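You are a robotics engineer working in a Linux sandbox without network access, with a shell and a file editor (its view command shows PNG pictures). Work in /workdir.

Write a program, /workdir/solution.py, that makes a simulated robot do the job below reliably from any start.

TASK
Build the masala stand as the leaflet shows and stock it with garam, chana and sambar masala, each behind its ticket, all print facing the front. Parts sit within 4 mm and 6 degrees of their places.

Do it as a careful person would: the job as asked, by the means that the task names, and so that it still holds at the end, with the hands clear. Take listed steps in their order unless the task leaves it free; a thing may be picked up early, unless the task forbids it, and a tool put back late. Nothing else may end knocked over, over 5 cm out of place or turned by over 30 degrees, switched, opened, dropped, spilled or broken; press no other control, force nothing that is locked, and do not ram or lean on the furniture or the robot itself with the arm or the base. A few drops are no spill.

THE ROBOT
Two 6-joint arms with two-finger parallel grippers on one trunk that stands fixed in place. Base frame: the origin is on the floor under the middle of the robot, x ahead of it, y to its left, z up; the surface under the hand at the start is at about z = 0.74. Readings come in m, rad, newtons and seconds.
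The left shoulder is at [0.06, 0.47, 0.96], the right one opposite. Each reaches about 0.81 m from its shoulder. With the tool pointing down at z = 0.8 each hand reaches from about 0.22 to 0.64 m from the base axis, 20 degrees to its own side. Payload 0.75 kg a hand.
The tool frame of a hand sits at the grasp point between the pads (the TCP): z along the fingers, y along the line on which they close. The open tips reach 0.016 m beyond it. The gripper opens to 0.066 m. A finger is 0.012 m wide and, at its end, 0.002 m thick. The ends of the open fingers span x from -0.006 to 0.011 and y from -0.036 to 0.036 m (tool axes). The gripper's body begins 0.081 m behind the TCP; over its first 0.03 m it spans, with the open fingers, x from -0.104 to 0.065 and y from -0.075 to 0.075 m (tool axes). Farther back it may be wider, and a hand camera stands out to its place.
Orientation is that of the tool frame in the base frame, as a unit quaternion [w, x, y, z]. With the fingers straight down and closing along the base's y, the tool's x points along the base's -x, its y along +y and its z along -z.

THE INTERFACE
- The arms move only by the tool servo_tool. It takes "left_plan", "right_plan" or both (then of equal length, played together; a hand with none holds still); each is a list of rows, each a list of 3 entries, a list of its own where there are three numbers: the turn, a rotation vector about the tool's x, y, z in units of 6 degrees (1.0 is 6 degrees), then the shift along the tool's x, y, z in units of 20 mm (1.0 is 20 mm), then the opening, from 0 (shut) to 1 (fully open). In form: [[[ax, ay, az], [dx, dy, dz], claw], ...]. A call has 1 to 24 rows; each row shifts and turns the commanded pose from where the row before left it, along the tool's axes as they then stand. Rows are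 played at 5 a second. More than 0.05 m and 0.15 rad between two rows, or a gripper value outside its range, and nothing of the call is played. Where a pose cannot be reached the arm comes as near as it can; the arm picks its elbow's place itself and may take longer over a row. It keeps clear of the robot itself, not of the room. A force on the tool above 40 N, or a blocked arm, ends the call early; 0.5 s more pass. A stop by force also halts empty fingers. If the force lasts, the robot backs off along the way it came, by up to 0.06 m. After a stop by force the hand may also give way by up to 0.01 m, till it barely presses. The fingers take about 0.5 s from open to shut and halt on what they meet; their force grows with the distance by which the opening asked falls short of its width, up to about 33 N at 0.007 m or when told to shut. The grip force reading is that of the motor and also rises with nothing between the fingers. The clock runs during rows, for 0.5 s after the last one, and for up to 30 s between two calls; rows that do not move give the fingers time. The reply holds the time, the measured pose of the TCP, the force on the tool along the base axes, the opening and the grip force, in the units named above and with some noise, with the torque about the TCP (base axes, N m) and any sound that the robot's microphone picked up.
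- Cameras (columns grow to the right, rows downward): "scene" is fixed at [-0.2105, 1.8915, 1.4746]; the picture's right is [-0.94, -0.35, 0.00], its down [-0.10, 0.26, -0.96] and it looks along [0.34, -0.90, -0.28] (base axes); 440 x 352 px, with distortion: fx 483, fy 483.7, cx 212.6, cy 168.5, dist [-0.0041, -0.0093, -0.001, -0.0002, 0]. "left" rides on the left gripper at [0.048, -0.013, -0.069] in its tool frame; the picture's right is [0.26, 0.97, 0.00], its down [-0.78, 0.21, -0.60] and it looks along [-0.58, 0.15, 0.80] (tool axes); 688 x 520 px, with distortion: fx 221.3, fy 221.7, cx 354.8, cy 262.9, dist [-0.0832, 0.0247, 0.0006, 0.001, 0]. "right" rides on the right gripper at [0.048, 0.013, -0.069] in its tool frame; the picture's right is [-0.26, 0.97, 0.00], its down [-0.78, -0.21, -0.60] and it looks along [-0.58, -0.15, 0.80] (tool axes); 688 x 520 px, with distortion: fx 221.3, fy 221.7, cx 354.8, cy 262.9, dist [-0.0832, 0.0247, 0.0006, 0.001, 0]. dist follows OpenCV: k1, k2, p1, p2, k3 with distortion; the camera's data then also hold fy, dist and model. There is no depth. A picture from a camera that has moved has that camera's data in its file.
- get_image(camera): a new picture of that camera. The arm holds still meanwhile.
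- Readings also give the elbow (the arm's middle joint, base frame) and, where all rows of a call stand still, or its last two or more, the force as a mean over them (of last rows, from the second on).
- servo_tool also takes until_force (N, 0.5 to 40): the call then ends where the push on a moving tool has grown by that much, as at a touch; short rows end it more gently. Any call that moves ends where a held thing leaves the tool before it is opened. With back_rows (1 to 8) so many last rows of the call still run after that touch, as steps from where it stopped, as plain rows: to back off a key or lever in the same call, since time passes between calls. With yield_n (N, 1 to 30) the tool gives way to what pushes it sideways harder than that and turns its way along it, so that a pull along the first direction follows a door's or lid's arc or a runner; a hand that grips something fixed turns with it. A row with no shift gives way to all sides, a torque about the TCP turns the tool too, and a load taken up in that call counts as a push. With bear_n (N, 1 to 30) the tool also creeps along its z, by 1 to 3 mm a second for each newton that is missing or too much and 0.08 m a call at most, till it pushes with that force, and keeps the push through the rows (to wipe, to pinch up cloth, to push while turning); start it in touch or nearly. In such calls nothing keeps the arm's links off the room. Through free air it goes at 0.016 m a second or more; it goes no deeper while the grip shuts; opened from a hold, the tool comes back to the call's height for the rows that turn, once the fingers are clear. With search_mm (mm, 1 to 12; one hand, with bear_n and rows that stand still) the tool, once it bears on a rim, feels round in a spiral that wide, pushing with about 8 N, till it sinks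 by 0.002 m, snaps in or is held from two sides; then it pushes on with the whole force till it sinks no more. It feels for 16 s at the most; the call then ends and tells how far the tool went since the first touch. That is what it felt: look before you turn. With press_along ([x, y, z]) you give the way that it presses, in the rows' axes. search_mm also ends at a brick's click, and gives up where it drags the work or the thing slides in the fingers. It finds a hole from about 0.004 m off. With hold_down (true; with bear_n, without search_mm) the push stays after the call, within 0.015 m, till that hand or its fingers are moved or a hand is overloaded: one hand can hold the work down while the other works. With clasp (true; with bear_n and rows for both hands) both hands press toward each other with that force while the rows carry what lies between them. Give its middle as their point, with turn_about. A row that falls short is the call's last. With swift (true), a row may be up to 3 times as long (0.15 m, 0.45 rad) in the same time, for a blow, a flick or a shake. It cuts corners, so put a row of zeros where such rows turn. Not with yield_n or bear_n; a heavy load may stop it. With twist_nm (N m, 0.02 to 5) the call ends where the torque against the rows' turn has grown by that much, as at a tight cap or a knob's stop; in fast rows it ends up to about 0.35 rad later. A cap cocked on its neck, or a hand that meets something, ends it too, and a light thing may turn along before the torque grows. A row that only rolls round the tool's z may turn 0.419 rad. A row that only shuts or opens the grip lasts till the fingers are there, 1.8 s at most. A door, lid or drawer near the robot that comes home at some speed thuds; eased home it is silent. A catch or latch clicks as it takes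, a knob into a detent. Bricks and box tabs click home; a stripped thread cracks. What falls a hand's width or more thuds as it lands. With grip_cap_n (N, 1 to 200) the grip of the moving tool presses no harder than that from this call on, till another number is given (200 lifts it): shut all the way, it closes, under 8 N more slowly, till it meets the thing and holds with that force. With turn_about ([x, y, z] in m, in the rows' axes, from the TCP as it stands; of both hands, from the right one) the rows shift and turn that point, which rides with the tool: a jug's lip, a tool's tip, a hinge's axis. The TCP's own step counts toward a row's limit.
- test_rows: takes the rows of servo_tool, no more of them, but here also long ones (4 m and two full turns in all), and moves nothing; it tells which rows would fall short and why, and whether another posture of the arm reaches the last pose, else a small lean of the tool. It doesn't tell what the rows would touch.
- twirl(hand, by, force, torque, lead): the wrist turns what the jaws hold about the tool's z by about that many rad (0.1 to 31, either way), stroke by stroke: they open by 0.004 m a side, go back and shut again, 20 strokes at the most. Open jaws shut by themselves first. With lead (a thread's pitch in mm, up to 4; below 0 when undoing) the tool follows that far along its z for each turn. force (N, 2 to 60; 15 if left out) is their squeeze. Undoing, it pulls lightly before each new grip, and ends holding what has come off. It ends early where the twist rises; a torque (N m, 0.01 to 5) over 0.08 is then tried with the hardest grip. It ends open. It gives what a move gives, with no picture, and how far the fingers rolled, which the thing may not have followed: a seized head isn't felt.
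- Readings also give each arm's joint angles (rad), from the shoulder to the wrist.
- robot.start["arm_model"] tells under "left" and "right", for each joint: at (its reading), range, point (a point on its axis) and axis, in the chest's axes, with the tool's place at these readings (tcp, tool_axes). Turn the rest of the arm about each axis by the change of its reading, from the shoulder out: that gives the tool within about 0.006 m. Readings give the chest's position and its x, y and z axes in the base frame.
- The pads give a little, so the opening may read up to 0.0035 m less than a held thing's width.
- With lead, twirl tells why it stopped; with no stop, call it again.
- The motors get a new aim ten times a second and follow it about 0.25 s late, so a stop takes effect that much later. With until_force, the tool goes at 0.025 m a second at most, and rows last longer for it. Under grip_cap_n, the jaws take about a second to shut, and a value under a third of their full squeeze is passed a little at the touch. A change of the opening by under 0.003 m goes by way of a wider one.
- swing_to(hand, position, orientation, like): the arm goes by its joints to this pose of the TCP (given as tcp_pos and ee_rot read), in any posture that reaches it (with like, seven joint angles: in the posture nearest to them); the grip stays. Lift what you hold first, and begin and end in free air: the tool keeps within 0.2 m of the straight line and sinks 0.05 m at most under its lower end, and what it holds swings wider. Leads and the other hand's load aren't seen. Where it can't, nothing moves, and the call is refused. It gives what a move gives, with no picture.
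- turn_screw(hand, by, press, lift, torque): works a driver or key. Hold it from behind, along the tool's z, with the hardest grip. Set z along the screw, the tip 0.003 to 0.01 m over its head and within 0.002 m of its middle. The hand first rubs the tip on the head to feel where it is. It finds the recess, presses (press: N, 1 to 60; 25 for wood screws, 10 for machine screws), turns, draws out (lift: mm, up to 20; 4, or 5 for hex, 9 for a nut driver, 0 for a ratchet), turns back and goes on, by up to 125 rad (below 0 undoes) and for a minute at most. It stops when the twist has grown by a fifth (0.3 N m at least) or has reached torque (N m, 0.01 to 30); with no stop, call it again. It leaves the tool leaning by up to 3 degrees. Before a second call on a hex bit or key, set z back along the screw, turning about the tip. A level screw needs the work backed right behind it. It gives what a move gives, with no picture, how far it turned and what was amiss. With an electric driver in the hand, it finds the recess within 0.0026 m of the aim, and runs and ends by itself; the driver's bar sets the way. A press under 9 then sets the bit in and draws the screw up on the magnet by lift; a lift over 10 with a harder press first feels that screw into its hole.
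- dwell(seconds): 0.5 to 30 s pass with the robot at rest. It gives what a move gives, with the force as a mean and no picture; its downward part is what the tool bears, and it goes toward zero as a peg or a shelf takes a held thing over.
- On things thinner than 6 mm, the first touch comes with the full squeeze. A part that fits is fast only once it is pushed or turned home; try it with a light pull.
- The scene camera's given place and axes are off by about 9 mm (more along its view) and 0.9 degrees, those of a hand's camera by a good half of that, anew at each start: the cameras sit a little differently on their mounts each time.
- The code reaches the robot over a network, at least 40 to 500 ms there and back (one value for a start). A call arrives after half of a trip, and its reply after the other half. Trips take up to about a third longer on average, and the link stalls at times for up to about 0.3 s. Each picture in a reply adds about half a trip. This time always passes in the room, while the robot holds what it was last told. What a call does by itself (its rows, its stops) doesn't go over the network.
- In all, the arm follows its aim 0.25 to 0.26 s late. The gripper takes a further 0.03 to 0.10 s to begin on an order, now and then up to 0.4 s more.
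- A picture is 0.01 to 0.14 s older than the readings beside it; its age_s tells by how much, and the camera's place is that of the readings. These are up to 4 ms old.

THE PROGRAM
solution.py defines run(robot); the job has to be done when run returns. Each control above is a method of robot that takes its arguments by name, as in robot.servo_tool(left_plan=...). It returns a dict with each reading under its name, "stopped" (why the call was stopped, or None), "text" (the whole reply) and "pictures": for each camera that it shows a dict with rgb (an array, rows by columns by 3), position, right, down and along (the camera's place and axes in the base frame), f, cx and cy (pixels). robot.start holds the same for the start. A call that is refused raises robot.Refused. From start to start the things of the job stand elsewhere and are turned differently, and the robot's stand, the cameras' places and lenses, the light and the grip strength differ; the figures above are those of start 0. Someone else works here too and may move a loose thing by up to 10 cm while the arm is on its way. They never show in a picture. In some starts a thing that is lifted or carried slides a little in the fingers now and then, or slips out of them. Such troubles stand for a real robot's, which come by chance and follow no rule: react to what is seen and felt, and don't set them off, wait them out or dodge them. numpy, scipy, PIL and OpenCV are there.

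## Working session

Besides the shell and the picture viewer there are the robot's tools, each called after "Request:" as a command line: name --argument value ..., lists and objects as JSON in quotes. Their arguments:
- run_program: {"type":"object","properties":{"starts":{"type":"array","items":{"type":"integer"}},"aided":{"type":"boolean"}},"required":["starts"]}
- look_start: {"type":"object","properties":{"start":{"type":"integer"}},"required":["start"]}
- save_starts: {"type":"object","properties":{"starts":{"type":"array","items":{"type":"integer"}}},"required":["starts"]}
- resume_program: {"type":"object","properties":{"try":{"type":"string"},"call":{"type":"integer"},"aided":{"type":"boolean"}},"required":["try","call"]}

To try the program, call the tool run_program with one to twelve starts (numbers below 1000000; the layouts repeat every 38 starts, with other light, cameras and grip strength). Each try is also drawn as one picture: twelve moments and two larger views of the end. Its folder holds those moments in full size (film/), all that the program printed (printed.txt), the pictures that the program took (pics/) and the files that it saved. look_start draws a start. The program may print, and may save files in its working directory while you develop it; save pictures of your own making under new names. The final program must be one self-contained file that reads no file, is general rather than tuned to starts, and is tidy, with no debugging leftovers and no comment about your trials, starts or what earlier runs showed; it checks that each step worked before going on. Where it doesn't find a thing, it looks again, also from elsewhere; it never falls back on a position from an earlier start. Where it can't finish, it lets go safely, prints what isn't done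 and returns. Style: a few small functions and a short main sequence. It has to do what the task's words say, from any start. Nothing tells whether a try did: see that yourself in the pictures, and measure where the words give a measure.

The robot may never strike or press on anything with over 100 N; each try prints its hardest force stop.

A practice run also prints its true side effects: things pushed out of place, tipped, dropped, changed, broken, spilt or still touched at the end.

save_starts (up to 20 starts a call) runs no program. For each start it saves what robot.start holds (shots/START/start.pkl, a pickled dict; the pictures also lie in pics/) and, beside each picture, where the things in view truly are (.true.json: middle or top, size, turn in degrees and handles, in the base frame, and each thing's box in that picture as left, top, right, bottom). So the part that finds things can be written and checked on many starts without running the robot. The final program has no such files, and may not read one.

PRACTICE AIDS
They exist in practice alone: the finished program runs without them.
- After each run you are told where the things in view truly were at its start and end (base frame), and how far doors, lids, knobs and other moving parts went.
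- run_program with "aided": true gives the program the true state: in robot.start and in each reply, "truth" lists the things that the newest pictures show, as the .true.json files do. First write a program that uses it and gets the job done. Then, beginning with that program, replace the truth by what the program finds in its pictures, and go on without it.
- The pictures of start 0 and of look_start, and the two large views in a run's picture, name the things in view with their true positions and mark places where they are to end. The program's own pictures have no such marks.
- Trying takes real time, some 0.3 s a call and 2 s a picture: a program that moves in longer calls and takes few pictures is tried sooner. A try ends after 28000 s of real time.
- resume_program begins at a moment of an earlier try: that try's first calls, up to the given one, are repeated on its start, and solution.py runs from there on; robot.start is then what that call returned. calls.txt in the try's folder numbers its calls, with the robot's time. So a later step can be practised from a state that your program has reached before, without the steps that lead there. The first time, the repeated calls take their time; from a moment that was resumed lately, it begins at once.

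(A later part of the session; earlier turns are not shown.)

```bash
cd /workdir; ls runs | tail -12; for s in 58 74; do echo "=== $s"; cat runs/029_start$s/printed.txt | cut -c1-220 | grep -v '^\s*$' | tail -60; done
```

```text
026_start6
027_start6
028_start19
028_start3
028_start7
028_start8
029_start39
029_start40
029_start51
029_start58
029_start68
029_start74
=== 58
 22 TROUBLE the left camera does not show the fingers || 
 43 TROUBLE the left camera does not show the fingers || 
 64 TROUBLE the left camera does not show the fingers || 
 85 TROUBLE the left camera does not show the fingers || 
106 TROUBLE the left camera does not show the fingers || 
Traceback (most recent call last):
  File "solution.py", line 7, in run
    persist(room,survey)
    ~~~~~~~^^^^^^^^^^^^^
  File "/workdir/core.py", line 1845, in persist
    raise trouble
  File "/workdir/core.py", line 1841, in persist
    return step(room, *arguments)
  File "/workdir/core.py", line 1110, in survey
    calibrate_cameras(room)
    ~~~~~~~~~~~~~~~~~^^^^^^
  File "/workdir/core.py", line 1016, in calibrate_cameras
    raise Trouble(f"the {hand.name} camera does not show the fingers")
core.Trouble: the left camera does not show the fingers
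=== 74
 66 surveyed
 66 stretch 0.703
 66 pull right (-22, -83, 30, 14, 0) to [0.408, -0.096, -1.469] 0.578 ['sign', 'rail']
 66 plan -1.7 sign r (0,54,0,camup)
 69 o1 r d1/4 base:0.86/456
 69 place sign 0.86 -1.0 0.1 -0.0 | -0.0 0.0 0.1 
 73 o2 r d1/3 base:0.79/349
 73 place sign 0.92 0.2 -0.3 0.0 | 0.0 -0.0 -0.1 
 74 at grasp 0.5 -0.4 2.6 | -0.0 -0.1 -0.1 
 76 TROUBLE the sign slipped out of the fingers || 
105 relocated sign False 0.0 0.0 0.0 | -0.0 -0.0 -0.0 
105 TROUBLE the sign is not to be seen || 
132 relocated sign False 0.0 0.0 0.0 | -0.0 -0.0 -0.0 
132 TROUBLE the sign is not to be seen || 
159 relocated sign False 0.0 0.0 0.0 | -0.0 -0.0 -0.0 
159 TROUBLE the sign is not to be seen || 
186 relocated sign False 0.0 0.0 0.0 | -0.0 -0.0 -0.0 
186 TROUBLE the sign is not to be seen || 
186 TROUBLE the sign is not to be seen || 
213 relocated sign False 0.0 0.0 0.0 | -0.0 -0.0 -0.0 
213 TROUBLE the sign is not to be seen || 
240 relocated sign False 0.0 0.0 0.0 | -0.0 -0.0 -0.0 
240 TROUBLE the sign is not to be seen || 
267 relocated sign False 0.0 0.0 0.0 | -0.0 -0.0 -0.0 
267 TROUBLE the sign is not to be seen || 
294 relocated sign False 0.0 0.0 0.0 | -0.0 -0.0 -0.0 
294 TROUBLE the sign is not to be seen || 
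Traceback (most recent call last):
  File "solution.py", line 8, in run
    persist(room,place_base)
    ~~~~~~~^^^^^^^^^^^^^^^^^
  File "/workdir/core.py", line 1845, in persist
    raise trouble
  File "/workdir/core.py", line 1840, in persist
    recover(room, trouble.thing)
    ~~~~~~~^^^^^^^^^^^^^^^^^^^^^
  File "/workdir/core.py", line 1831, in recover
    find_again(room, [*leeway(thing)][-1])
    ~~~~~~~~~~^^^^^^^^^^^^^^^^^^^^^^^^^^^^
  File "/workdir/core.py", line 1552, in find_again
    raise Trouble(f"the {thing.name} is not to be seen", thing)
core.Trouble: the sign is not to be seen
```

```bash
cd /workdir; wc -l src/*.py; cat solution.py; cat devrun.py
```

```text
   85 src/a_geometry.py
  123 src/b_shapes.py
   77 src/c_arm.py
  170 src/d_view.py
  121 src/e_fit.py
  142 src/f_find.py
  195 src/g_hand.py
  213 src/h_room.py
  168 src/i_plan.py
  192 src/j_stand.py
  262 src/k_act.py
   71 src/l_seat.py
   80 src/m_job.py
    6 src/y_dev.py
 1905 total
import sys,time; sys.path.insert(0,'/workdir')
from core import *
from devrun import *
def run(robot):
    robot=Rec(robot);room=Room(robot);watch(room)
    try:
        persist(room,survey)
        persist(room,place_base)
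        todo=[]
        for box in room.named(*LANES):
            later,goals=foresee(room,box,place_of(room.base.pose))
            if not plan(later,box,goals).chain or not Obstacles(room.named('other')).clear([(BOX,box.pose)],.02): todo.append(box)
        for box in todo[:3]:
            print('==== BOX',box.name,place_of(box.pose).round(3).tolist());keep(room,f'k{len(robot.log)-1}')
            try: persist(room,park,box,(),room.loose())
            except Trouble: pass
        box=min(room.named(*LANES),key=lambda t:t.pose[1,3])
        print('==== HANDOVER',box.name,place_of(box.pose).round(3).tolist());keep(room,f'k{len(robot.log)-1}')
        persist(room,park,box,[(Shape(brick(900,1100,1)),planar(.5,-.25,0))])
        withdraw(room)
        print('DONE')
    except Exception: traceback.print_exc(file=sys.stdout)
    robot.save()
    print(' '*2500)
"""dev wrapper: records every call, so that runs can be replayed offline"""
import pickle,time,numpy as np,traceback
np.set_printoptions(precision=1,suppress=True,linewidth=200)
class Rec:
    def __init__(s,robot): s._r=robot;s.start=robot.start;s.Refused=robot.Refused;s.log=[('start',{},robot.start)]
    def __getattr__(s,n):
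        def call(**k):
            r=getattr(s._r,n)(**k);s.log.append((n,k,{a:b for a,b in r.items() if a!='pictures'}))
            if r.get('stopped') or heard(r): print(len(s.log)-1,'!!',r.get('stopped'),heard(r),flush=True)
            return r
        return call
    def truth(s): return next(r['truth'] for n,k,r in s.log[::-1] if r.get('truth'))
    def save(s,name='calls.pkl'): pickle.dump(s.log,open(name,'wb'))
def dump(room,name,**more):
    rs=[h.robot for h in room.hands]
    for h in room.hands: h.robot=None
    for v in more.get('views',[]):
        for k in('edge_distance','hsv','smooth'): v.__dict__.pop(k,None)
    pickle.dump(dict(room=room,**more),open(name,'wb'))
    for h,r in zip(room.hands,rs): h.robot=r
def against(room,truth):
    """errors against truth after removing the planar gauge"""
    P=np.array([t['centre'][:2] for t in truth]);A=np.array([t.pose[:2,3] for t in room.things]);Q=A[np.linalg.norm(P[:,None]-A,axis=2).argmin(1)]
    p,q=P-P.mean(0),Q-Q.mean(0);a=np.arctan2((q[:,0]*p[:,1]-q[:,1]*p[:,0]).sum(),(p*q).sum());R=np.array([[np.cos(a),-np.sin(a)],[np.sin(a),np.cos(a)]])
    return 'gauge %s %.1f mrad, worst %.1f mm'%((P.mean(0)-Q.mean(0))*1e3,a*1e3,np.linalg.norm(q@R.T-p,axis=1).max()*1e3)
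def load(path,robot):
    d=pickle.load(open('/workdir/runs/'+path,'rb'))
    for h in d['room'].hands: h.robot=robot
    return d
import core,cv2,os
from core import MM,DEG
def fmt(e): return ' '.join(f'{x:.1f}' for x in e[:3]*1e3)+' | '+' '.join(f'{x:.1f}' for x in e[3:]/DEG)
def watch(room,pics=True):
    """prints notes, saves overlays"""
    import dv;n=[0];t0=time.time();known=[]
    def NOTE(what,views=(),hits=None,error=None,chain=None,seat=None,before=None,thing=None,fit=None,views_all=None,bias=None,**k):
        robot=room.hands[0].robot;s=f'{len(robot.log)-1:3d} {what}'
        if what=='slid':
            if np.abs(before-thing.local).max()<1e-4: return
            s+=f' {thing.name} {fit:.2f} '+fmt(core.to_vector(core.inv(thing.pivot)@core.inv(before)@thing.local@thing.pivot))
        if seat:
            TRUEWORD[0]=seat.name.split()[-1];s=f'{len(robot.log)-1:3d} ==== {seat.name} {seat.local[:2,3]*1e3} t={time.time()-t0:.0f}';keep(room,f'k{len(robot.log)-1}')
        if views_all is not None and what!='surveyed':
            for k,view in enumerate(views_all): cv2.imwrite(f'r{len(robot.log)-1:04d}_{k}.jpg',dv.overlay(view,room.things,1,False,6)[::-1,::-1,::-1])
        if views: n[0]+=1;s=f'{len(robot.log)-1:3d} o{n[0]}'
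        for view in views:
            if pics: cv2.imwrite(f'o{n[0]:03d}{view.arm.name[0]}.jpg',dv.overlay(view,room.things,1,False,6)[::-1,::-1,::-1])
            d=core.to_vector(core.inv(view.arm.true_pose(view.q))@view.arm.pose)*1e3
            s+=f' {view.arm.name[0]} d{np.linalg.norm(d[:3]):.0f}/{np.linalg.norm(d[3:]):.0f}'
        if hits: s+=' '+' '.join(f'{t.name[:4]}{"*"*(t.carrier in room.hands)}:{core.share(h):.2f}/{len(h)}' for t,h in hits.items() if t.carrier in room.hands or t.name=='base' and len(h)>20 or len(h)>40 and core.share(h)<.45)
        if error is not None: s+=' '+fmt(error)
        if bias is not None: s+=' b '+fmt(np.r_[bias,0,0,0]).split('|')[0]
        if what=='surveyed' or what.startswith('stretch'): keep(room,f'k{len(robot.log)-1}')
        if chain: s+=' '+' '.join(f'({(g@core.PAD)[0,3]*1e3:.0f},{(g@core.PAD)[2,3]*1e3:.0f},{np.degrees(np.arccos(-g[2,2])):.0f},cam{"up" if g[2,0]>0 else "dn"})' for h,g in chain)
        if error is not None: s+=' '+' '.join(f'{h.name[0]}:w{h.width*1e3:.1f} F'+','.join(f'{x:.0f}' for x in h.force) for h in room.hands if h.held or h.opening==0)
        if what.split()[0] in('hover','left','stuck') and robot.log[-1][2].get('truth'): s+='  TRUE '+true_rel(robot,TRUEWORD[0])
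        if what.startswith('TROUBLE'): s+=' || '+' '.join(str(r['stopped'])+str(heard(r)) for _,_,r in robot.log[-3:] if r.get('stopped') or heard(r))
        print(s,flush=True)
    core.NOTE=NOTE
TRUEWORD=['divider']
def resume_survey(s,robot):
    import dv;d=dv.redone.__wrapped__(s) if hasattr(dv.redone,'__wrapped__') else dv.redone(s);room=d['room'];dv.furnish(room,s)
    for h in room.hands: h.robot=robot;h.drift=np.eye(4)
    return room
def keep(room,name):
    passes,room.passes=room.passes,{}
    saved=[(h.robot,h.reply,h.view) for h in room.hands]
    for h in room.hands:
        h.robot=None;h.reply=None;h.view=None
    names={id(v):k for k,v in vars(core).items() if isinstance(v,core.Shape)}
    class P(pickle.Pickler):
        def persistent_id(s,o): return names.get(id(o)) if isinstance(o,core.Shape) else None
    P(open(name+'.pkl','wb')).dump(room);room.passes=passes
    for h,r in zip(room.hands,saved): h.robot,h.reply,h.view=r
def fetch(path,robot):
    class U(pickle.Unpickler):
        def persistent_load(s,k): return getattr(core,k)
    room=U(open('/workdir/runs/'+path+'.pkl','rb')).load()
    for h in room.hands: h.robot=robot
    return room
def heard(r): return [l for l in r['text'].split('\n') if any(w in l for w in('went','sound','click','thud','hear','micro'))]
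def true_rel(robot,name,near=None):
    """true poses of things with this word in their name, in the true base's frame (mm)"""
    T=robot.truth();b=next((t for t in T if 'stand base' in t['name']),None)
    if b is None: return 'no base in truth'
    B=core.inv(core.planar(*b['centre'][:2],b['yaw']*DEG));out=[]
    for t in T:
        p=core.apply(B,t['centre'])*1e3
        if name in t['name'] and abs(p[0])<170 and abs(p[1])<135: out.append(f"{t['name'].split()[-1]}({p[0]:.0f},{p[1]:.0f}) foot {t['foot_top_z'][0]*1e3-740:.0f} top {t['foot_top_z'][1]*1e3-740:.0f} yaw {(t['yaw']-b['yaw']+180)%360-180:.0f} tilt {t['tilt']}")
    return '; '.join(out)
```

```bash
cd /workdir; cat src/a_geometry.py src/b_shapes.py src/c_arm.py src/d_view.py
```

```text
import collections
import copy
import functools
import itertools

import cv2
import numpy as np
from scipy import ndimage
from scipy.spatial import ConvexHull
from scipy.spatial.transform import Rotation

MM = 0.001
DEG = np.pi / 180
TABLE = 0.74


class Trouble(Exception):
    """A step could not be done, perhaps because a thing is not where it was thought to be."""

    def __init__(self, text, thing=None):
        super().__init__(text)
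        self.thing = thing


# ---------------------------------------------------------------- poses

def shift(x=0.0, y=0.0, z=0.0):
    pose = np.eye(4)
    pose[:3, 3] = x, y, z
    return pose


def turn(axis, angle):
    pose = np.eye(4)
    i, j = (axis + 1) % 3, (axis + 2) % 3
    pose[i, i] = pose[j, j] = np.cos(angle)
    pose[j, i] = np.sin(angle)
    pose[i, j] = -pose[j, i]
    return pose


def planar(x, y, yaw, z=TABLE):
    return shift(x, y, z) @ turn(2, yaw)


def yaw_of(pose):
    return np.arctan2(pose[1, 0], pose[0, 0])


def from_vector(v):
    """The pose given by a shift and a rotation vector."""
    pose = shift(*v[:3])
    pose[:3, :3] = cv2.Rodrigues(np.array(v[3:], float))[0]
    return pose


def to_vector(pose):
    return np.r_[pose[:3, 3], Rotation.from_matrix(pose[:3, :3]).as_rotvec()]


inv = np.linalg.inv


def apply(pose, points):
    return np.asarray(points) @ pose[:3, :3].T + pose[:3, 3]


def twist_map(pose):
    """Turns a small motion in the axes of a pose into one in the room's axes."""
    rot = pose[:3, :3]
    return np.block([[rot, np.cross(pose[:3, 3], rot, axis=0)], [np.zeros((3, 3)), rot]])


def between(start, end, step=0.02, angle=0.1):
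    """Poses along the straight way from start to end, without the start."""
    move = to_vector(inv(start) @ end)
    count = int(max(np.linalg.norm(move[:3]) / step, np.linalg.norm(move[3:]) / angle)) + 1
    return [start @ from_vector(move * (i + 1) / count) for i in range(count)]


def aim(x, y, z, heading=0, tilt=0, spin=0):
    """A tool pose: fingers down, then tilted toward the heading (degrees)."""
    return planar(x, y, heading * DEG, z) @ turn(1, (180 - tilt) * DEG) @ turn(2, spin * DEG)


# ---------------------------------------------------------------- shapes

class Shape:
    """A solid made of convex pieces."""

    def __init__(self, *pieces):
        self.pieces = pieces
        self.corners = np.concatenate(pieces)
        self.low, self.high = self.corners.min(0), self.corners.max(0)
        self.planes = [np.unique(ConvexHull(piece).equations.round(6) + 0.0, axis=0) for piece in pieces]
        most = max(map(len, self.planes))
        self.faces = np.array([np.resize(planes, (most, 4)) for planes in self.planes], np.float32)

    def edges(self):
        """Points along the outer edges, and the way that the edge runs at each."""
        points, ways = [], []
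        for k, (piece, planes) in enumerate(zip(self.pieces, self.planes)):
            on = np.abs(piece @ planes[:, :3].T + planes[:, 3]) < 0.01 * MM
            for i, j in zip(*np.nonzero(np.triu(on.astype(int) @ on.T >= 2, 1))):
                way = piece[j] - piece[i]
                count = int(np.linalg.norm(way) / EDGE_STEP) + 1
                along = piece[i] + np.outer((np.arange(count) + 0.5) / count, way)
                along = along[(np.delete(self.gaps(along), k, axis=1) > 0.1 * MM).all(1)]
                points += list(along)
                ways += [way / np.linalg.norm(way)] * len(along)
        return np.array(points), np.array(ways)

    def gaps(self, points):
        """How far each point lies outside each piece."""
        return (self.faces[..., :3] @ points.T + self.faces[..., 3:]).max(1).T

    def hides(self, eye, points):
        """Which of the points the solid hides from the eye."""
        if not len(points) or (np.maximum(eye, points.max(0)) < self.low).any() or (np.minimum(eye, points.min(0)) > self.high).any():
            return np.zeros(len(points), bool)
        rays = (points - eye).astype(np.float32)
        outside = (self.faces @ np.append(eye, 1).astype(np.float32))[..., None] + 1e-5
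        rate = self.faces[..., :3] @ rays.T + 1e-12
        meet = -outside / rate
        enter = np.where(rate < 0, meet, 0).max(1).clip(0)
        leave = np.where(rate > 0, meet, 1).min(1)
        return (enter < np.minimum(leave, 1 - 0.4 * MM / np.linalg.norm(rays, axis=1))).any(0)


def thickness(shape):
    return shape.high[1] - shape.low[1]


def block(xs, ys, zs):
    """The corners of a block, from its extents in mm."""
    return np.array(list(itertools.product(xs, ys, zs)), float) * MM


def brick(width, depth, height, x=0, y=0, z=0):
    return block((x - width / 2, x + width / 2), (y - depth / 2, y + depth / 2), (z, z + height))


def prism(ys, *outline):
    """The corners of a plate, from its outline in x and z, in mm."""
    return np.array([(x, y, z) for x, z in outline for y in ys]) * MM


def base_pieces():
    """The stepped base: x to the right as seen from its front, y to its back."""
    rims = [(-90, -31, 30), (-31, 27, 55), (27, 97.6, 80)]
    trays = [(-90, -76, 30), (-76, -31, 22), (-31, -18, 55), (-18, 27, 47), (27, 40, 80), (40, 84, 72), (84, 97.6, 80)]
    slots = [(-90, -85, 30), (-85, 87, 12), (87, 97.6, 80)]
    cuts = [-160] + [x + side for x in SLOTS for side in (-3.4, 3.4)] + [160]
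    profiles = [rims] + [slots, trays] * 3 + [slots, rims]
    pieces = [block(xs, (y0, y1), (0, top)) for xs, steps in zip(zip(cuts, cuts[1:]), profiles) for y0, y1, top in steps]
    pieces += [block(xs, (97.6, 112.4), (0, 80)) for xs in ((-160, -122.4), (-107.6, 107.6), (122.4, 160))]
    return pieces + [block((-160, 160), (112.4, 122), (0, 80)), block((-160, 160), (-122, -90), (0, 16))]


def rail_pieces():
    cuts = [-156] + [x + side for x in LANES.values() for side in (-30.8, 30.8)] + [156]
    bars = [block((-156, 156), ys, (0, 20)) for ys in ((-12, -2.5), (2.5, 12))]
    return bars + [block(xs, (-2.5, 2.5), (0, top)) for xs, top in zip(zip(cuts, cuts[1:]), itertools.cycle((20, 8)))]


EDGE_STEP = 2.5 * MM
SLOTS = (-138, -46, 46, 138)
LANES = {"garam": -92, "chana": 0, "sambar": 92}
BASE = Shape(*base_pieces())
DIVIDER = Shape(prism((-3, 3), (-85, 0), (85, 0), (85, 112), (59, 112), (-75, 60), (-85, 50)))
RAIL = Shape(*rail_pieces())
TICKET = Shape(brick(60, 4, 42))
BOX = Shape(brick(80, 38, 110))
POST = Shape(np.r_[brick(14, 14, 180, z=2.5), brick(9, 9, 185)])
SIGN = Shape(brick(306, 24, 70))
DIVIDER_RACK, TICKET_RACK, POST_RACK = Shape(brick(140, 190, 22)), Shape(brick(85, 110, 20)), Shape(brick(55, 100, 40))
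TABLE_TOP = Shape(brick(680, 1250, 1, z=-1))
DECK = Shape(brick(400, 1220, 70, x=-20, z=30), *[brick(200, 200, 140, x=60, y=y, z=100) for y in (-470, 470)])
LEAFLET = Shape(prism((-210, 210), (0, 0), (111, 275), (150, 0)))


class Thing:
    """Something in the room, perhaps riding on a carrier. Its origin is the middle of its underside."""

    def __init__(self, name, shape, pose, carrier=None):
        self.name, self.shape, self.carrier, self.local = name, shape, carrier, pose

    @property
    def pose(self):
        return self.carrier.pose @ self.local if self.carrier else self.local

    @property
    def pivot(self):
        """The point about which it would turn: between the pads if a hand holds it."""
        return shift(*(inv(self.local) @ PAD)[:3, 3]) if isinstance(self.carrier, Arm) else np.eye(4)

    def put(self, pose, carrier):
        self.carrier, self.local = carrier, inv(carrier.pose) @ pose if carrier else pose

    def rides(self, other):
        return self is other or isinstance(self.carrier, Thing) and self.carrier.rides(other)

    def group(self, things):
        """Itself and those of the things that ride on it."""
        return [self] + [other for other in things if other.rides(self) and other is not self]


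# ---------------------------------------------------------------- arms

JOINT_LOW = np.array([-3.0, -1.75, 0.38, -3.0, 0.12, -3.0])
JOINT_HIGH = np.array([3.0, 1.2, 3.0, 3.0, 2.13, 3.0])
JOINT_SPARE = np.array([0.1, 0.08, 0.2, 0.12, 0.1, 0.12])
UPPER_ARM, ELBOW_BEND = np.hypot(0.06, 0.3), np.arctan2(0.06, 0.3)
FOREARM, HAND = 0.3, 0.2
# What the readings miss: joint zeros, shoulder place, flex of shoulder, elbow and wrist, camera mount.
ERROR_SPREAD = np.r_[[0.05] * 6, 0.004, 0.004, 0.002, 0.0005, 0.001, 0.003, [0.001] * 3, [0.002] * 3]


def weight_torques(q):
    """Roughly what the arm's own weight puts on each joint."""
    q = q.T
    rise = q[1] + q[2]
    wrist = 0.7 * (np.cos(rise) * np.cos(q[3]) * np.sin(q[4]) + np.sin(rise) * np.cos(q[4]))
    elbow = 3.7 * np.sin(rise) + wrist
    pitch = 0.7 * (np.cos(rise) * np.sin(q[4]) + np.sin(rise) * np.cos(q[3]) * np.cos(q[4]))
    return np.array([0 * rise, elbow + 6.2 * np.sin(q[1] + ELBOW_BEND), elbow, 0 * rise, pitch, 0 * rise]).T


class Arm:
    """The geometry of one arm, as its motors read it and as it truly is."""

    def __init__(self, name, side):
        self.name, self.side = name, side
        self.shoulder = np.array([0.06, 0.47 * side, 0.96])
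        self.given_mount = turn(2, -15 * side * DEG) @ shift(0.0493, 0, -0.0693) @ turn(1, -36.6 * DEG) @ turn(2, 90 * DEG)
        self.mount = self.given_mount
        self.errors = np.zeros(len(ERROR_SPREAD))
        self.white = np.ones(3, np.float32)

    def links(self, q):
        """Poses of the elbow, the wrist and the tool."""
        elbow = shift(*self.shoulder) @ turn(2, q[0]) @ turn(1, q[1]) @ shift(0.06, 0, 0.3)
        wrist = elbow @ turn(1, q[2]) @ shift(z=FOREARM)
        return elbow, wrist, wrist @ turn(2, q[3]) @ turn(1, q[4]) @ turn(2, q[5]) @ shift(z=HAND)

    def forward(self, q):
        return self.links(q)[2]

    def backward(self, pose):
        """The joint angles for one or many tool poses; out of reach, those of the stretched arm."""
        x, y, z = (pose[..., :3, 3] - HAND * pose[..., :3, 2] - self.shoulder).T
        cosine = (x * x + y * y + z * z - UPPER_ARM ** 2 - FOREARM ** 2) / (2 * UPPER_ARM * FOREARM)
        bend = np.arccos(np.clip(cosine, -1, 1))
        lift = np.arctan2(np.hypot(x, y), z) - np.arctan2(FOREARM * np.sin(bend), UPPER_ARM + FOREARM * np.cos(bend))
        waist = np.arctan2(y, x)
        cw, sw, cf, sf = np.cos(waist), np.sin(waist), np.cos(lift + bend), np.sin(lift + bend)
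        forearm = np.array([[cw * cf, sw * cf, -sf], [-sw, cw, 0 * sw], [cw * sf, sw * sf, cf]])
        m = np.einsum("ik...,jk...->ij...", forearm, pose[..., :3, :3].T)
        return np.array([waist, lift - ELBOW_BEND, bend + ELBOW_BEND, np.arctan2(m[1, 2], m[0, 2]),
                         np.arccos(np.clip(m[2, 2], -1, 1)), np.arctan2(m[2, 1], -m[2, 0])]).T

    def joint_errors(self, q, errors):
        return errors[:6] + np.array([0, errors[9], errors[10], 0, errors[11], 0]) * weight_torques(q)

    def true_pose(self, q, errors=None):
        errors = self.errors if errors is None else errors
        return shift(*errors[6:9]) @ self.forward(q + self.joint_errors(q, errors))

    def camera_pose(self, q, errors=None):
        errors = self.errors if errors is None else errors
        return self.true_pose(q, errors) @ self.mount @ from_vector(errors[12:])

    def solve(self, pose):
        """The joint readings at which the tool truly has this pose."""
        q = self.backward(shift(*-self.errors[6:9]) @ pose)
        return q - self.joint_errors(q - self.joint_errors(q, self.errors), self.errors)

    def strain(self, poses, spare=1.0):
        """How awkward each tool pose is for the arm; endless where the joints would have too little to spare."""
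        q = self.solve(poses)
        room = np.minimum(q - JOINT_LOW, JOINT_HIGH - q) - spare * JOINT_SPARE
        return np.where(room > 0, np.exp(-np.abs(room) / 0.2), np.inf).sum(-1)


# ---------------------------------------------------------------- pictures

# One finger, in mm from the middle of its pad: straight edges of its outline, and points around it.
FINGER_EDGES = np.array([[(-4.2, 0.8, 9.2), (-24.9, 6.5, -49.0)], [(8.8, 4.0, 10.5), (18.0, 24.3, -35.8)],
                         [(0.4, 0.1, 14.9), (5.6, 0.2, 15.2)], [(-19.2, 7.9, -66.7), (-19.2, 7.9, -76.9)]]) * MM
FINGER_PARTS = np.array([
    [(-2, -1, 17), (7, -1, 17), (10, 5, 12), (-26, 5, -49), (-21, 7, -79), (20, 26, -34), (31, 6, -52), (18, 7, -79)],
    [(31, 6, -52), (31, 21, -51), (25, 32, -44), (17, 33, -34), (21, 6, -29), (18, 31, -79), (18, 7, -79), (-21, 7, -79)]]) * MM


# Ranges of hue, saturation and brightness.
COLOURS = {"maroon": [(-15, 12), (0.2, 0.57), (0.2, 0.9)], "wood": [(22, 39), (0.25, 0.72), (0.2, 1.1)],
           "cream": [(45, 230), (0.02, 0.3), (0.9, 2)], "garam": [(-10, 15), (0.55, 1), (0.3, 2)],
           "chana": [(35, 60), (0.5, 1), (0.4, 2)], "sambar": [(105, 155), (0.3, 1), (0.15, 2)],
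           "other": [(170, 300), (0.35, 1), (0.3, 2)], "table": [(-60, 300), (0, 0.22), (0.12, 0.68)],
           "paper": [(-60, 300), (0, 0.2), (0.8, 2)]}


def both_fingers(points, width):
    points = points + (0, width / 2, 0)
    return np.stack([points, points * (1, -1, 1)])


@functools.cache
def finger_shape(width_mm):
    return Shape(*both_fingers(FINGER_PARTS, width_mm * MM).reshape(4, -1, 3))


class View:
    """A picture from a hand's camera, and where it was taken."""

    def __init__(self, arm, picture, width):
        self.arm, self.rgb, self.width = arm, picture["rgb"], width
        self.lens = [picture[key] for key in ("f", "fy", "cx", "cy", "dist")]
        given = shift(*picture["position"])
        given[:3, :3] = np.c_[picture["right"], picture["down"], picture["along"]]
        self.q = arm.backward(from_vector(to_vector(given)) @ inv(arm.given_mount))
        self.drift, self.slack = np.eye(4), np.zeros(6)
        self.free = np.zeros(self.rgb.shape[:2], np.uint8)
        self.free[4:-80, 4:-4] = 1
        for finger in apply(inv(arm.mount), both_fingers(FINGER_PARTS, width)).reshape(4, -1, 3):
            outline = cv2.convexHull(self.pixels(finger).clip(-4000, 4000).astype(np.int32))
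            cv2.fillConvexPoly(self.free, outline, 0)
        self.place()

    def place(self):
        self.camera = self.drift @ self.arm.camera_pose(self.q) @ from_vector(self.slack)

    def pixels(self, points):
        """Where points, given in the camera's axes, show in the picture."""
        fx, fy, cx, cy, (k1, k2, p1, p2, k3) = self.lens
        depth = np.maximum(points[..., 2], 0.002)
        x, y = points[..., 0] / depth, points[..., 1] / depth
        r = np.minimum(x * x + y * y, 6)
        bulge = 1 + r * (k1 + r * (k2 + r * k3))
        return np.stack([fx * (x * bulge + 2 * p1 * x * y + p2 * (r + 2 * x * x)) + cx,
                         fy * (y * bulge + 2 * p2 * x * y + p1 * (r + 2 * y * y)) + cy], -1)

    def project(self, points):
        return self.pixels(apply(inv(self.camera), points))

    def shows(self, pixels):
        return sample(self.free, pixels, cv2.INTER_NEAREST) > 0

    def visible(self, points, things):
        """Which of the points are neither behind a finger nor behind one of the things."""
        pixels, eye = self.project(points), self.camera[:3, 3]
        seen = ((pixels > 4) & (pixels < np.subtract(self.free.shape[::-1], (5, 80)))).all(1)
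        fingers = Thing("fingers", finger_shape(round(self.width / MM)), self.camera @ inv(self.arm.mount))
        for thing in [fingers] + [thing for thing in things if thing.name != self.arm.name]:
            back = inv(thing.pose)
            seen[seen] = ~thing.shape.hides(apply(back, eye), apply(back, points[seen]))
        return seen

    def find_edges(self, pixels, normals, radius):
        """How far along each normal the likeliest edge lies, and whether there is one."""
        steps = np.arange(-radius - 1, radius + 1.1, 0.5)
        line = pixels[:, None] + steps[:, None] * normals[:, None]
        aside = (normals[:, ::-1] * (1, -1))[:, None]
        profile = (sample(self.smooth, line + aside) + sample(self.smooth, line - aside)) / 2
        slope = np.linalg.norm(profile[:, 2:] - profile[:, :-2], axis=2)
        before, here, after = slope[:, :-2], slope[:, 1:-1], slope[:, 2:]
        peaks = (here >= before) & (here > after) & (here > 3)
        merit = peaks * np.sqrt(np.minimum(here, 25)) * np.exp(-(steps[2:-2] / radius) ** 2)
        best = np.arange(len(merit)), merit.argmax(1)
        fine = 0.25 * (before - after)[best] / np.minimum((before - 2 * here + after)[best], -1e-6)
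        return steps[2:-2][best[1]] + fine.clip(-0.25, 0.25), peaks.any(1)

    def edge_rates(self, points, ways):
        """For edge points: how a small motion moves each across its edge, its pixel, and the edge's normal there."""
        pixels = self.project(points)
        rates = np.stack([self.project(points + 1e-5 * e) - pixels for e in np.eye(3)], -1) / 1e-5
        along = (rates @ ways[..., None])[..., 0]
        normals = along[:, ::-1] * (-1, 1) / (np.linalg.norm(along, axis=1, keepdims=True) + 1e-9)
        pull = (normals[:, None] @ rates)[:, 0]
        return np.c_[pull, np.cross(points, pull)], pixels, normals

    def match(self, points, ways, radius):
        rows, pixels, normals = self.edge_rates(points, ways)
        return (rows, *self.find_edges(pixels, normals, radius))

    def smooth(self):
        return cv2.GaussianBlur(16 * np.sqrt(self.rgb + np.float32(8)), (0, 0), 0.6)

    def hsv(self):
        """Hue from -60 to 300, saturation and brightness, all against the colour of the wall."""
        hsv = cv2.cvtColor(cv2.GaussianBlur(self.rgb, (0, 0), 0.7) / self.arm.white, cv2.COLOR_RGB2HSV)
        hsv[..., 0] = (hsv[..., 0] + 60) % 360 - 60
        return hsv

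    def coloured(self, colour):
        return cv2.inRange(self.hsv, *np.float32(COLOURS[colour]).T) > 0

    def edge_distance(self):
        """For each of eight directions, how far each pixel is from an edge that runs that way, in quarter pixels."""
        dx, dy = (cv2.Sobel(self.smooth, cv2.CV_32F, *order) for order in ((1, 0), (0, 1)))
        edges = cv2.Canny(dx.astype(np.int16), dy.astype(np.int16), 14, 28, L2gradient=True) > 0
        way = np.arctan2(-2 * (dx * dy).sum(2), (dy * dy - dx * dx).sum(2)) / (2 * np.pi) * 8
        maps = [cv2.distanceTransform(np.uint8(~edges | (np.abs((way - k + 4) % 8 - 4) > 0.9)), cv2.DIST_L2, 3) for k in range(8)]
        return np.uint8(np.minimum(maps, 15) * 4 + 0.5)

    def edge_points(self, thing, scene, spacing=5):
        """The visible edge points of a thing, thinned out to about this spacing in pixels."""
        points, ways = apply(thing.pose, thing.shape.edges[0]), thing.shape.edges[1] @ thing.pose[:3, :3].T
        rays = points - self.camera[:3, 3]
        seen_length = np.linalg.norm(np.cross(rays, ways), axis=1) / (rays ** 2).sum(1) * EDGE_STEP * self.lens[0]
        keep = np.flatnonzero(np.diff(np.cumsum(seen_length) // spacing, prepend=-1))
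        keep = keep[self.visible(points[keep], {thing, *scene})]
        return points[keep], ways[keep]


def sample(image, pixels, how=cv2.INTER_LINEAR):
    grid = pixels.astype(np.float32).reshape(-1, pixels.shape[-2], 2)
    if pixels.ndim == 2 and len(pixels) > 30000:
        return np.concatenate([sample(image, part, how) for part in np.array_split(pixels, 2)])
    return cv2.remap(image, grid, None, how).reshape(pixels.shape[:-1] + image.shape[2:])


def fit_mount(arm, views):
    """Finds where the camera truly sits on the hand, from the fingers' outline against the wall."""
    parts = [np.linspace(0, 1, n)[:, None] for n in (30, 30, 4, 8)]
    line = np.concatenate([a + s * (b - a) for (a, b), s in zip(FINGER_EDGES, parts)])
    ways = both_fingers(np.concatenate([(b - a) + 0 * s for (a, b), s in zip(FINGER_EDGES, parts)]), 0).reshape(-1, 3)
    outlines = [both_fingers(line, view.width).reshape(-1, 3) for view in views]
    grid = np.array(list(itertools.product(np.arange(-21, 22, 1.5) * MM, repeat=3)))
    cost = 0
    for view, outline in zip(views, outlines):
        grey = cv2.GaussianBlur(view.rgb.max(2), (0, 0), 1)
        dark = grey < 0.45 * np.percentile(grey, 85)
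        distance = np.maximum(ndimage.distance_transform_edt(dark), ndimage.distance_transform_edt(~dark))
        pixels = view.pixels(apply(inv(arm.given_mount), outline[::3] - grid[:, None]))
        cost += sample(np.float32(12 - distance.clip(0, 12)), pixels).mean(1)
    mount = shift(*grid[cost.argmax()]) @ arm.given_mount
    prior = np.diag(np.r_[[0.01] * 3, [0.006] * 3] ** -2)
    for radius in (8, 6, 4, 3, 2, 2, 2):
        matrix, target = prior.copy(), prior @ to_vector(inv(mount) @ arm.given_mount)
        for view, outline in zip(views, outlines):
            view.camera = mount
            rows, offsets, found = view.match(outline, ways, radius)
            rows = -rows @ twist_map(mount)
            weights = found / (1 + (3 * offsets / radius) ** 2)
            matrix += rows.T * weights @ rows
            target += rows.T * weights @ offsets
        mount = mount @ from_vector(np.linalg.solve(matrix, target))
    return mount, np.mean(found & (np.abs(offsets) < 1))
```

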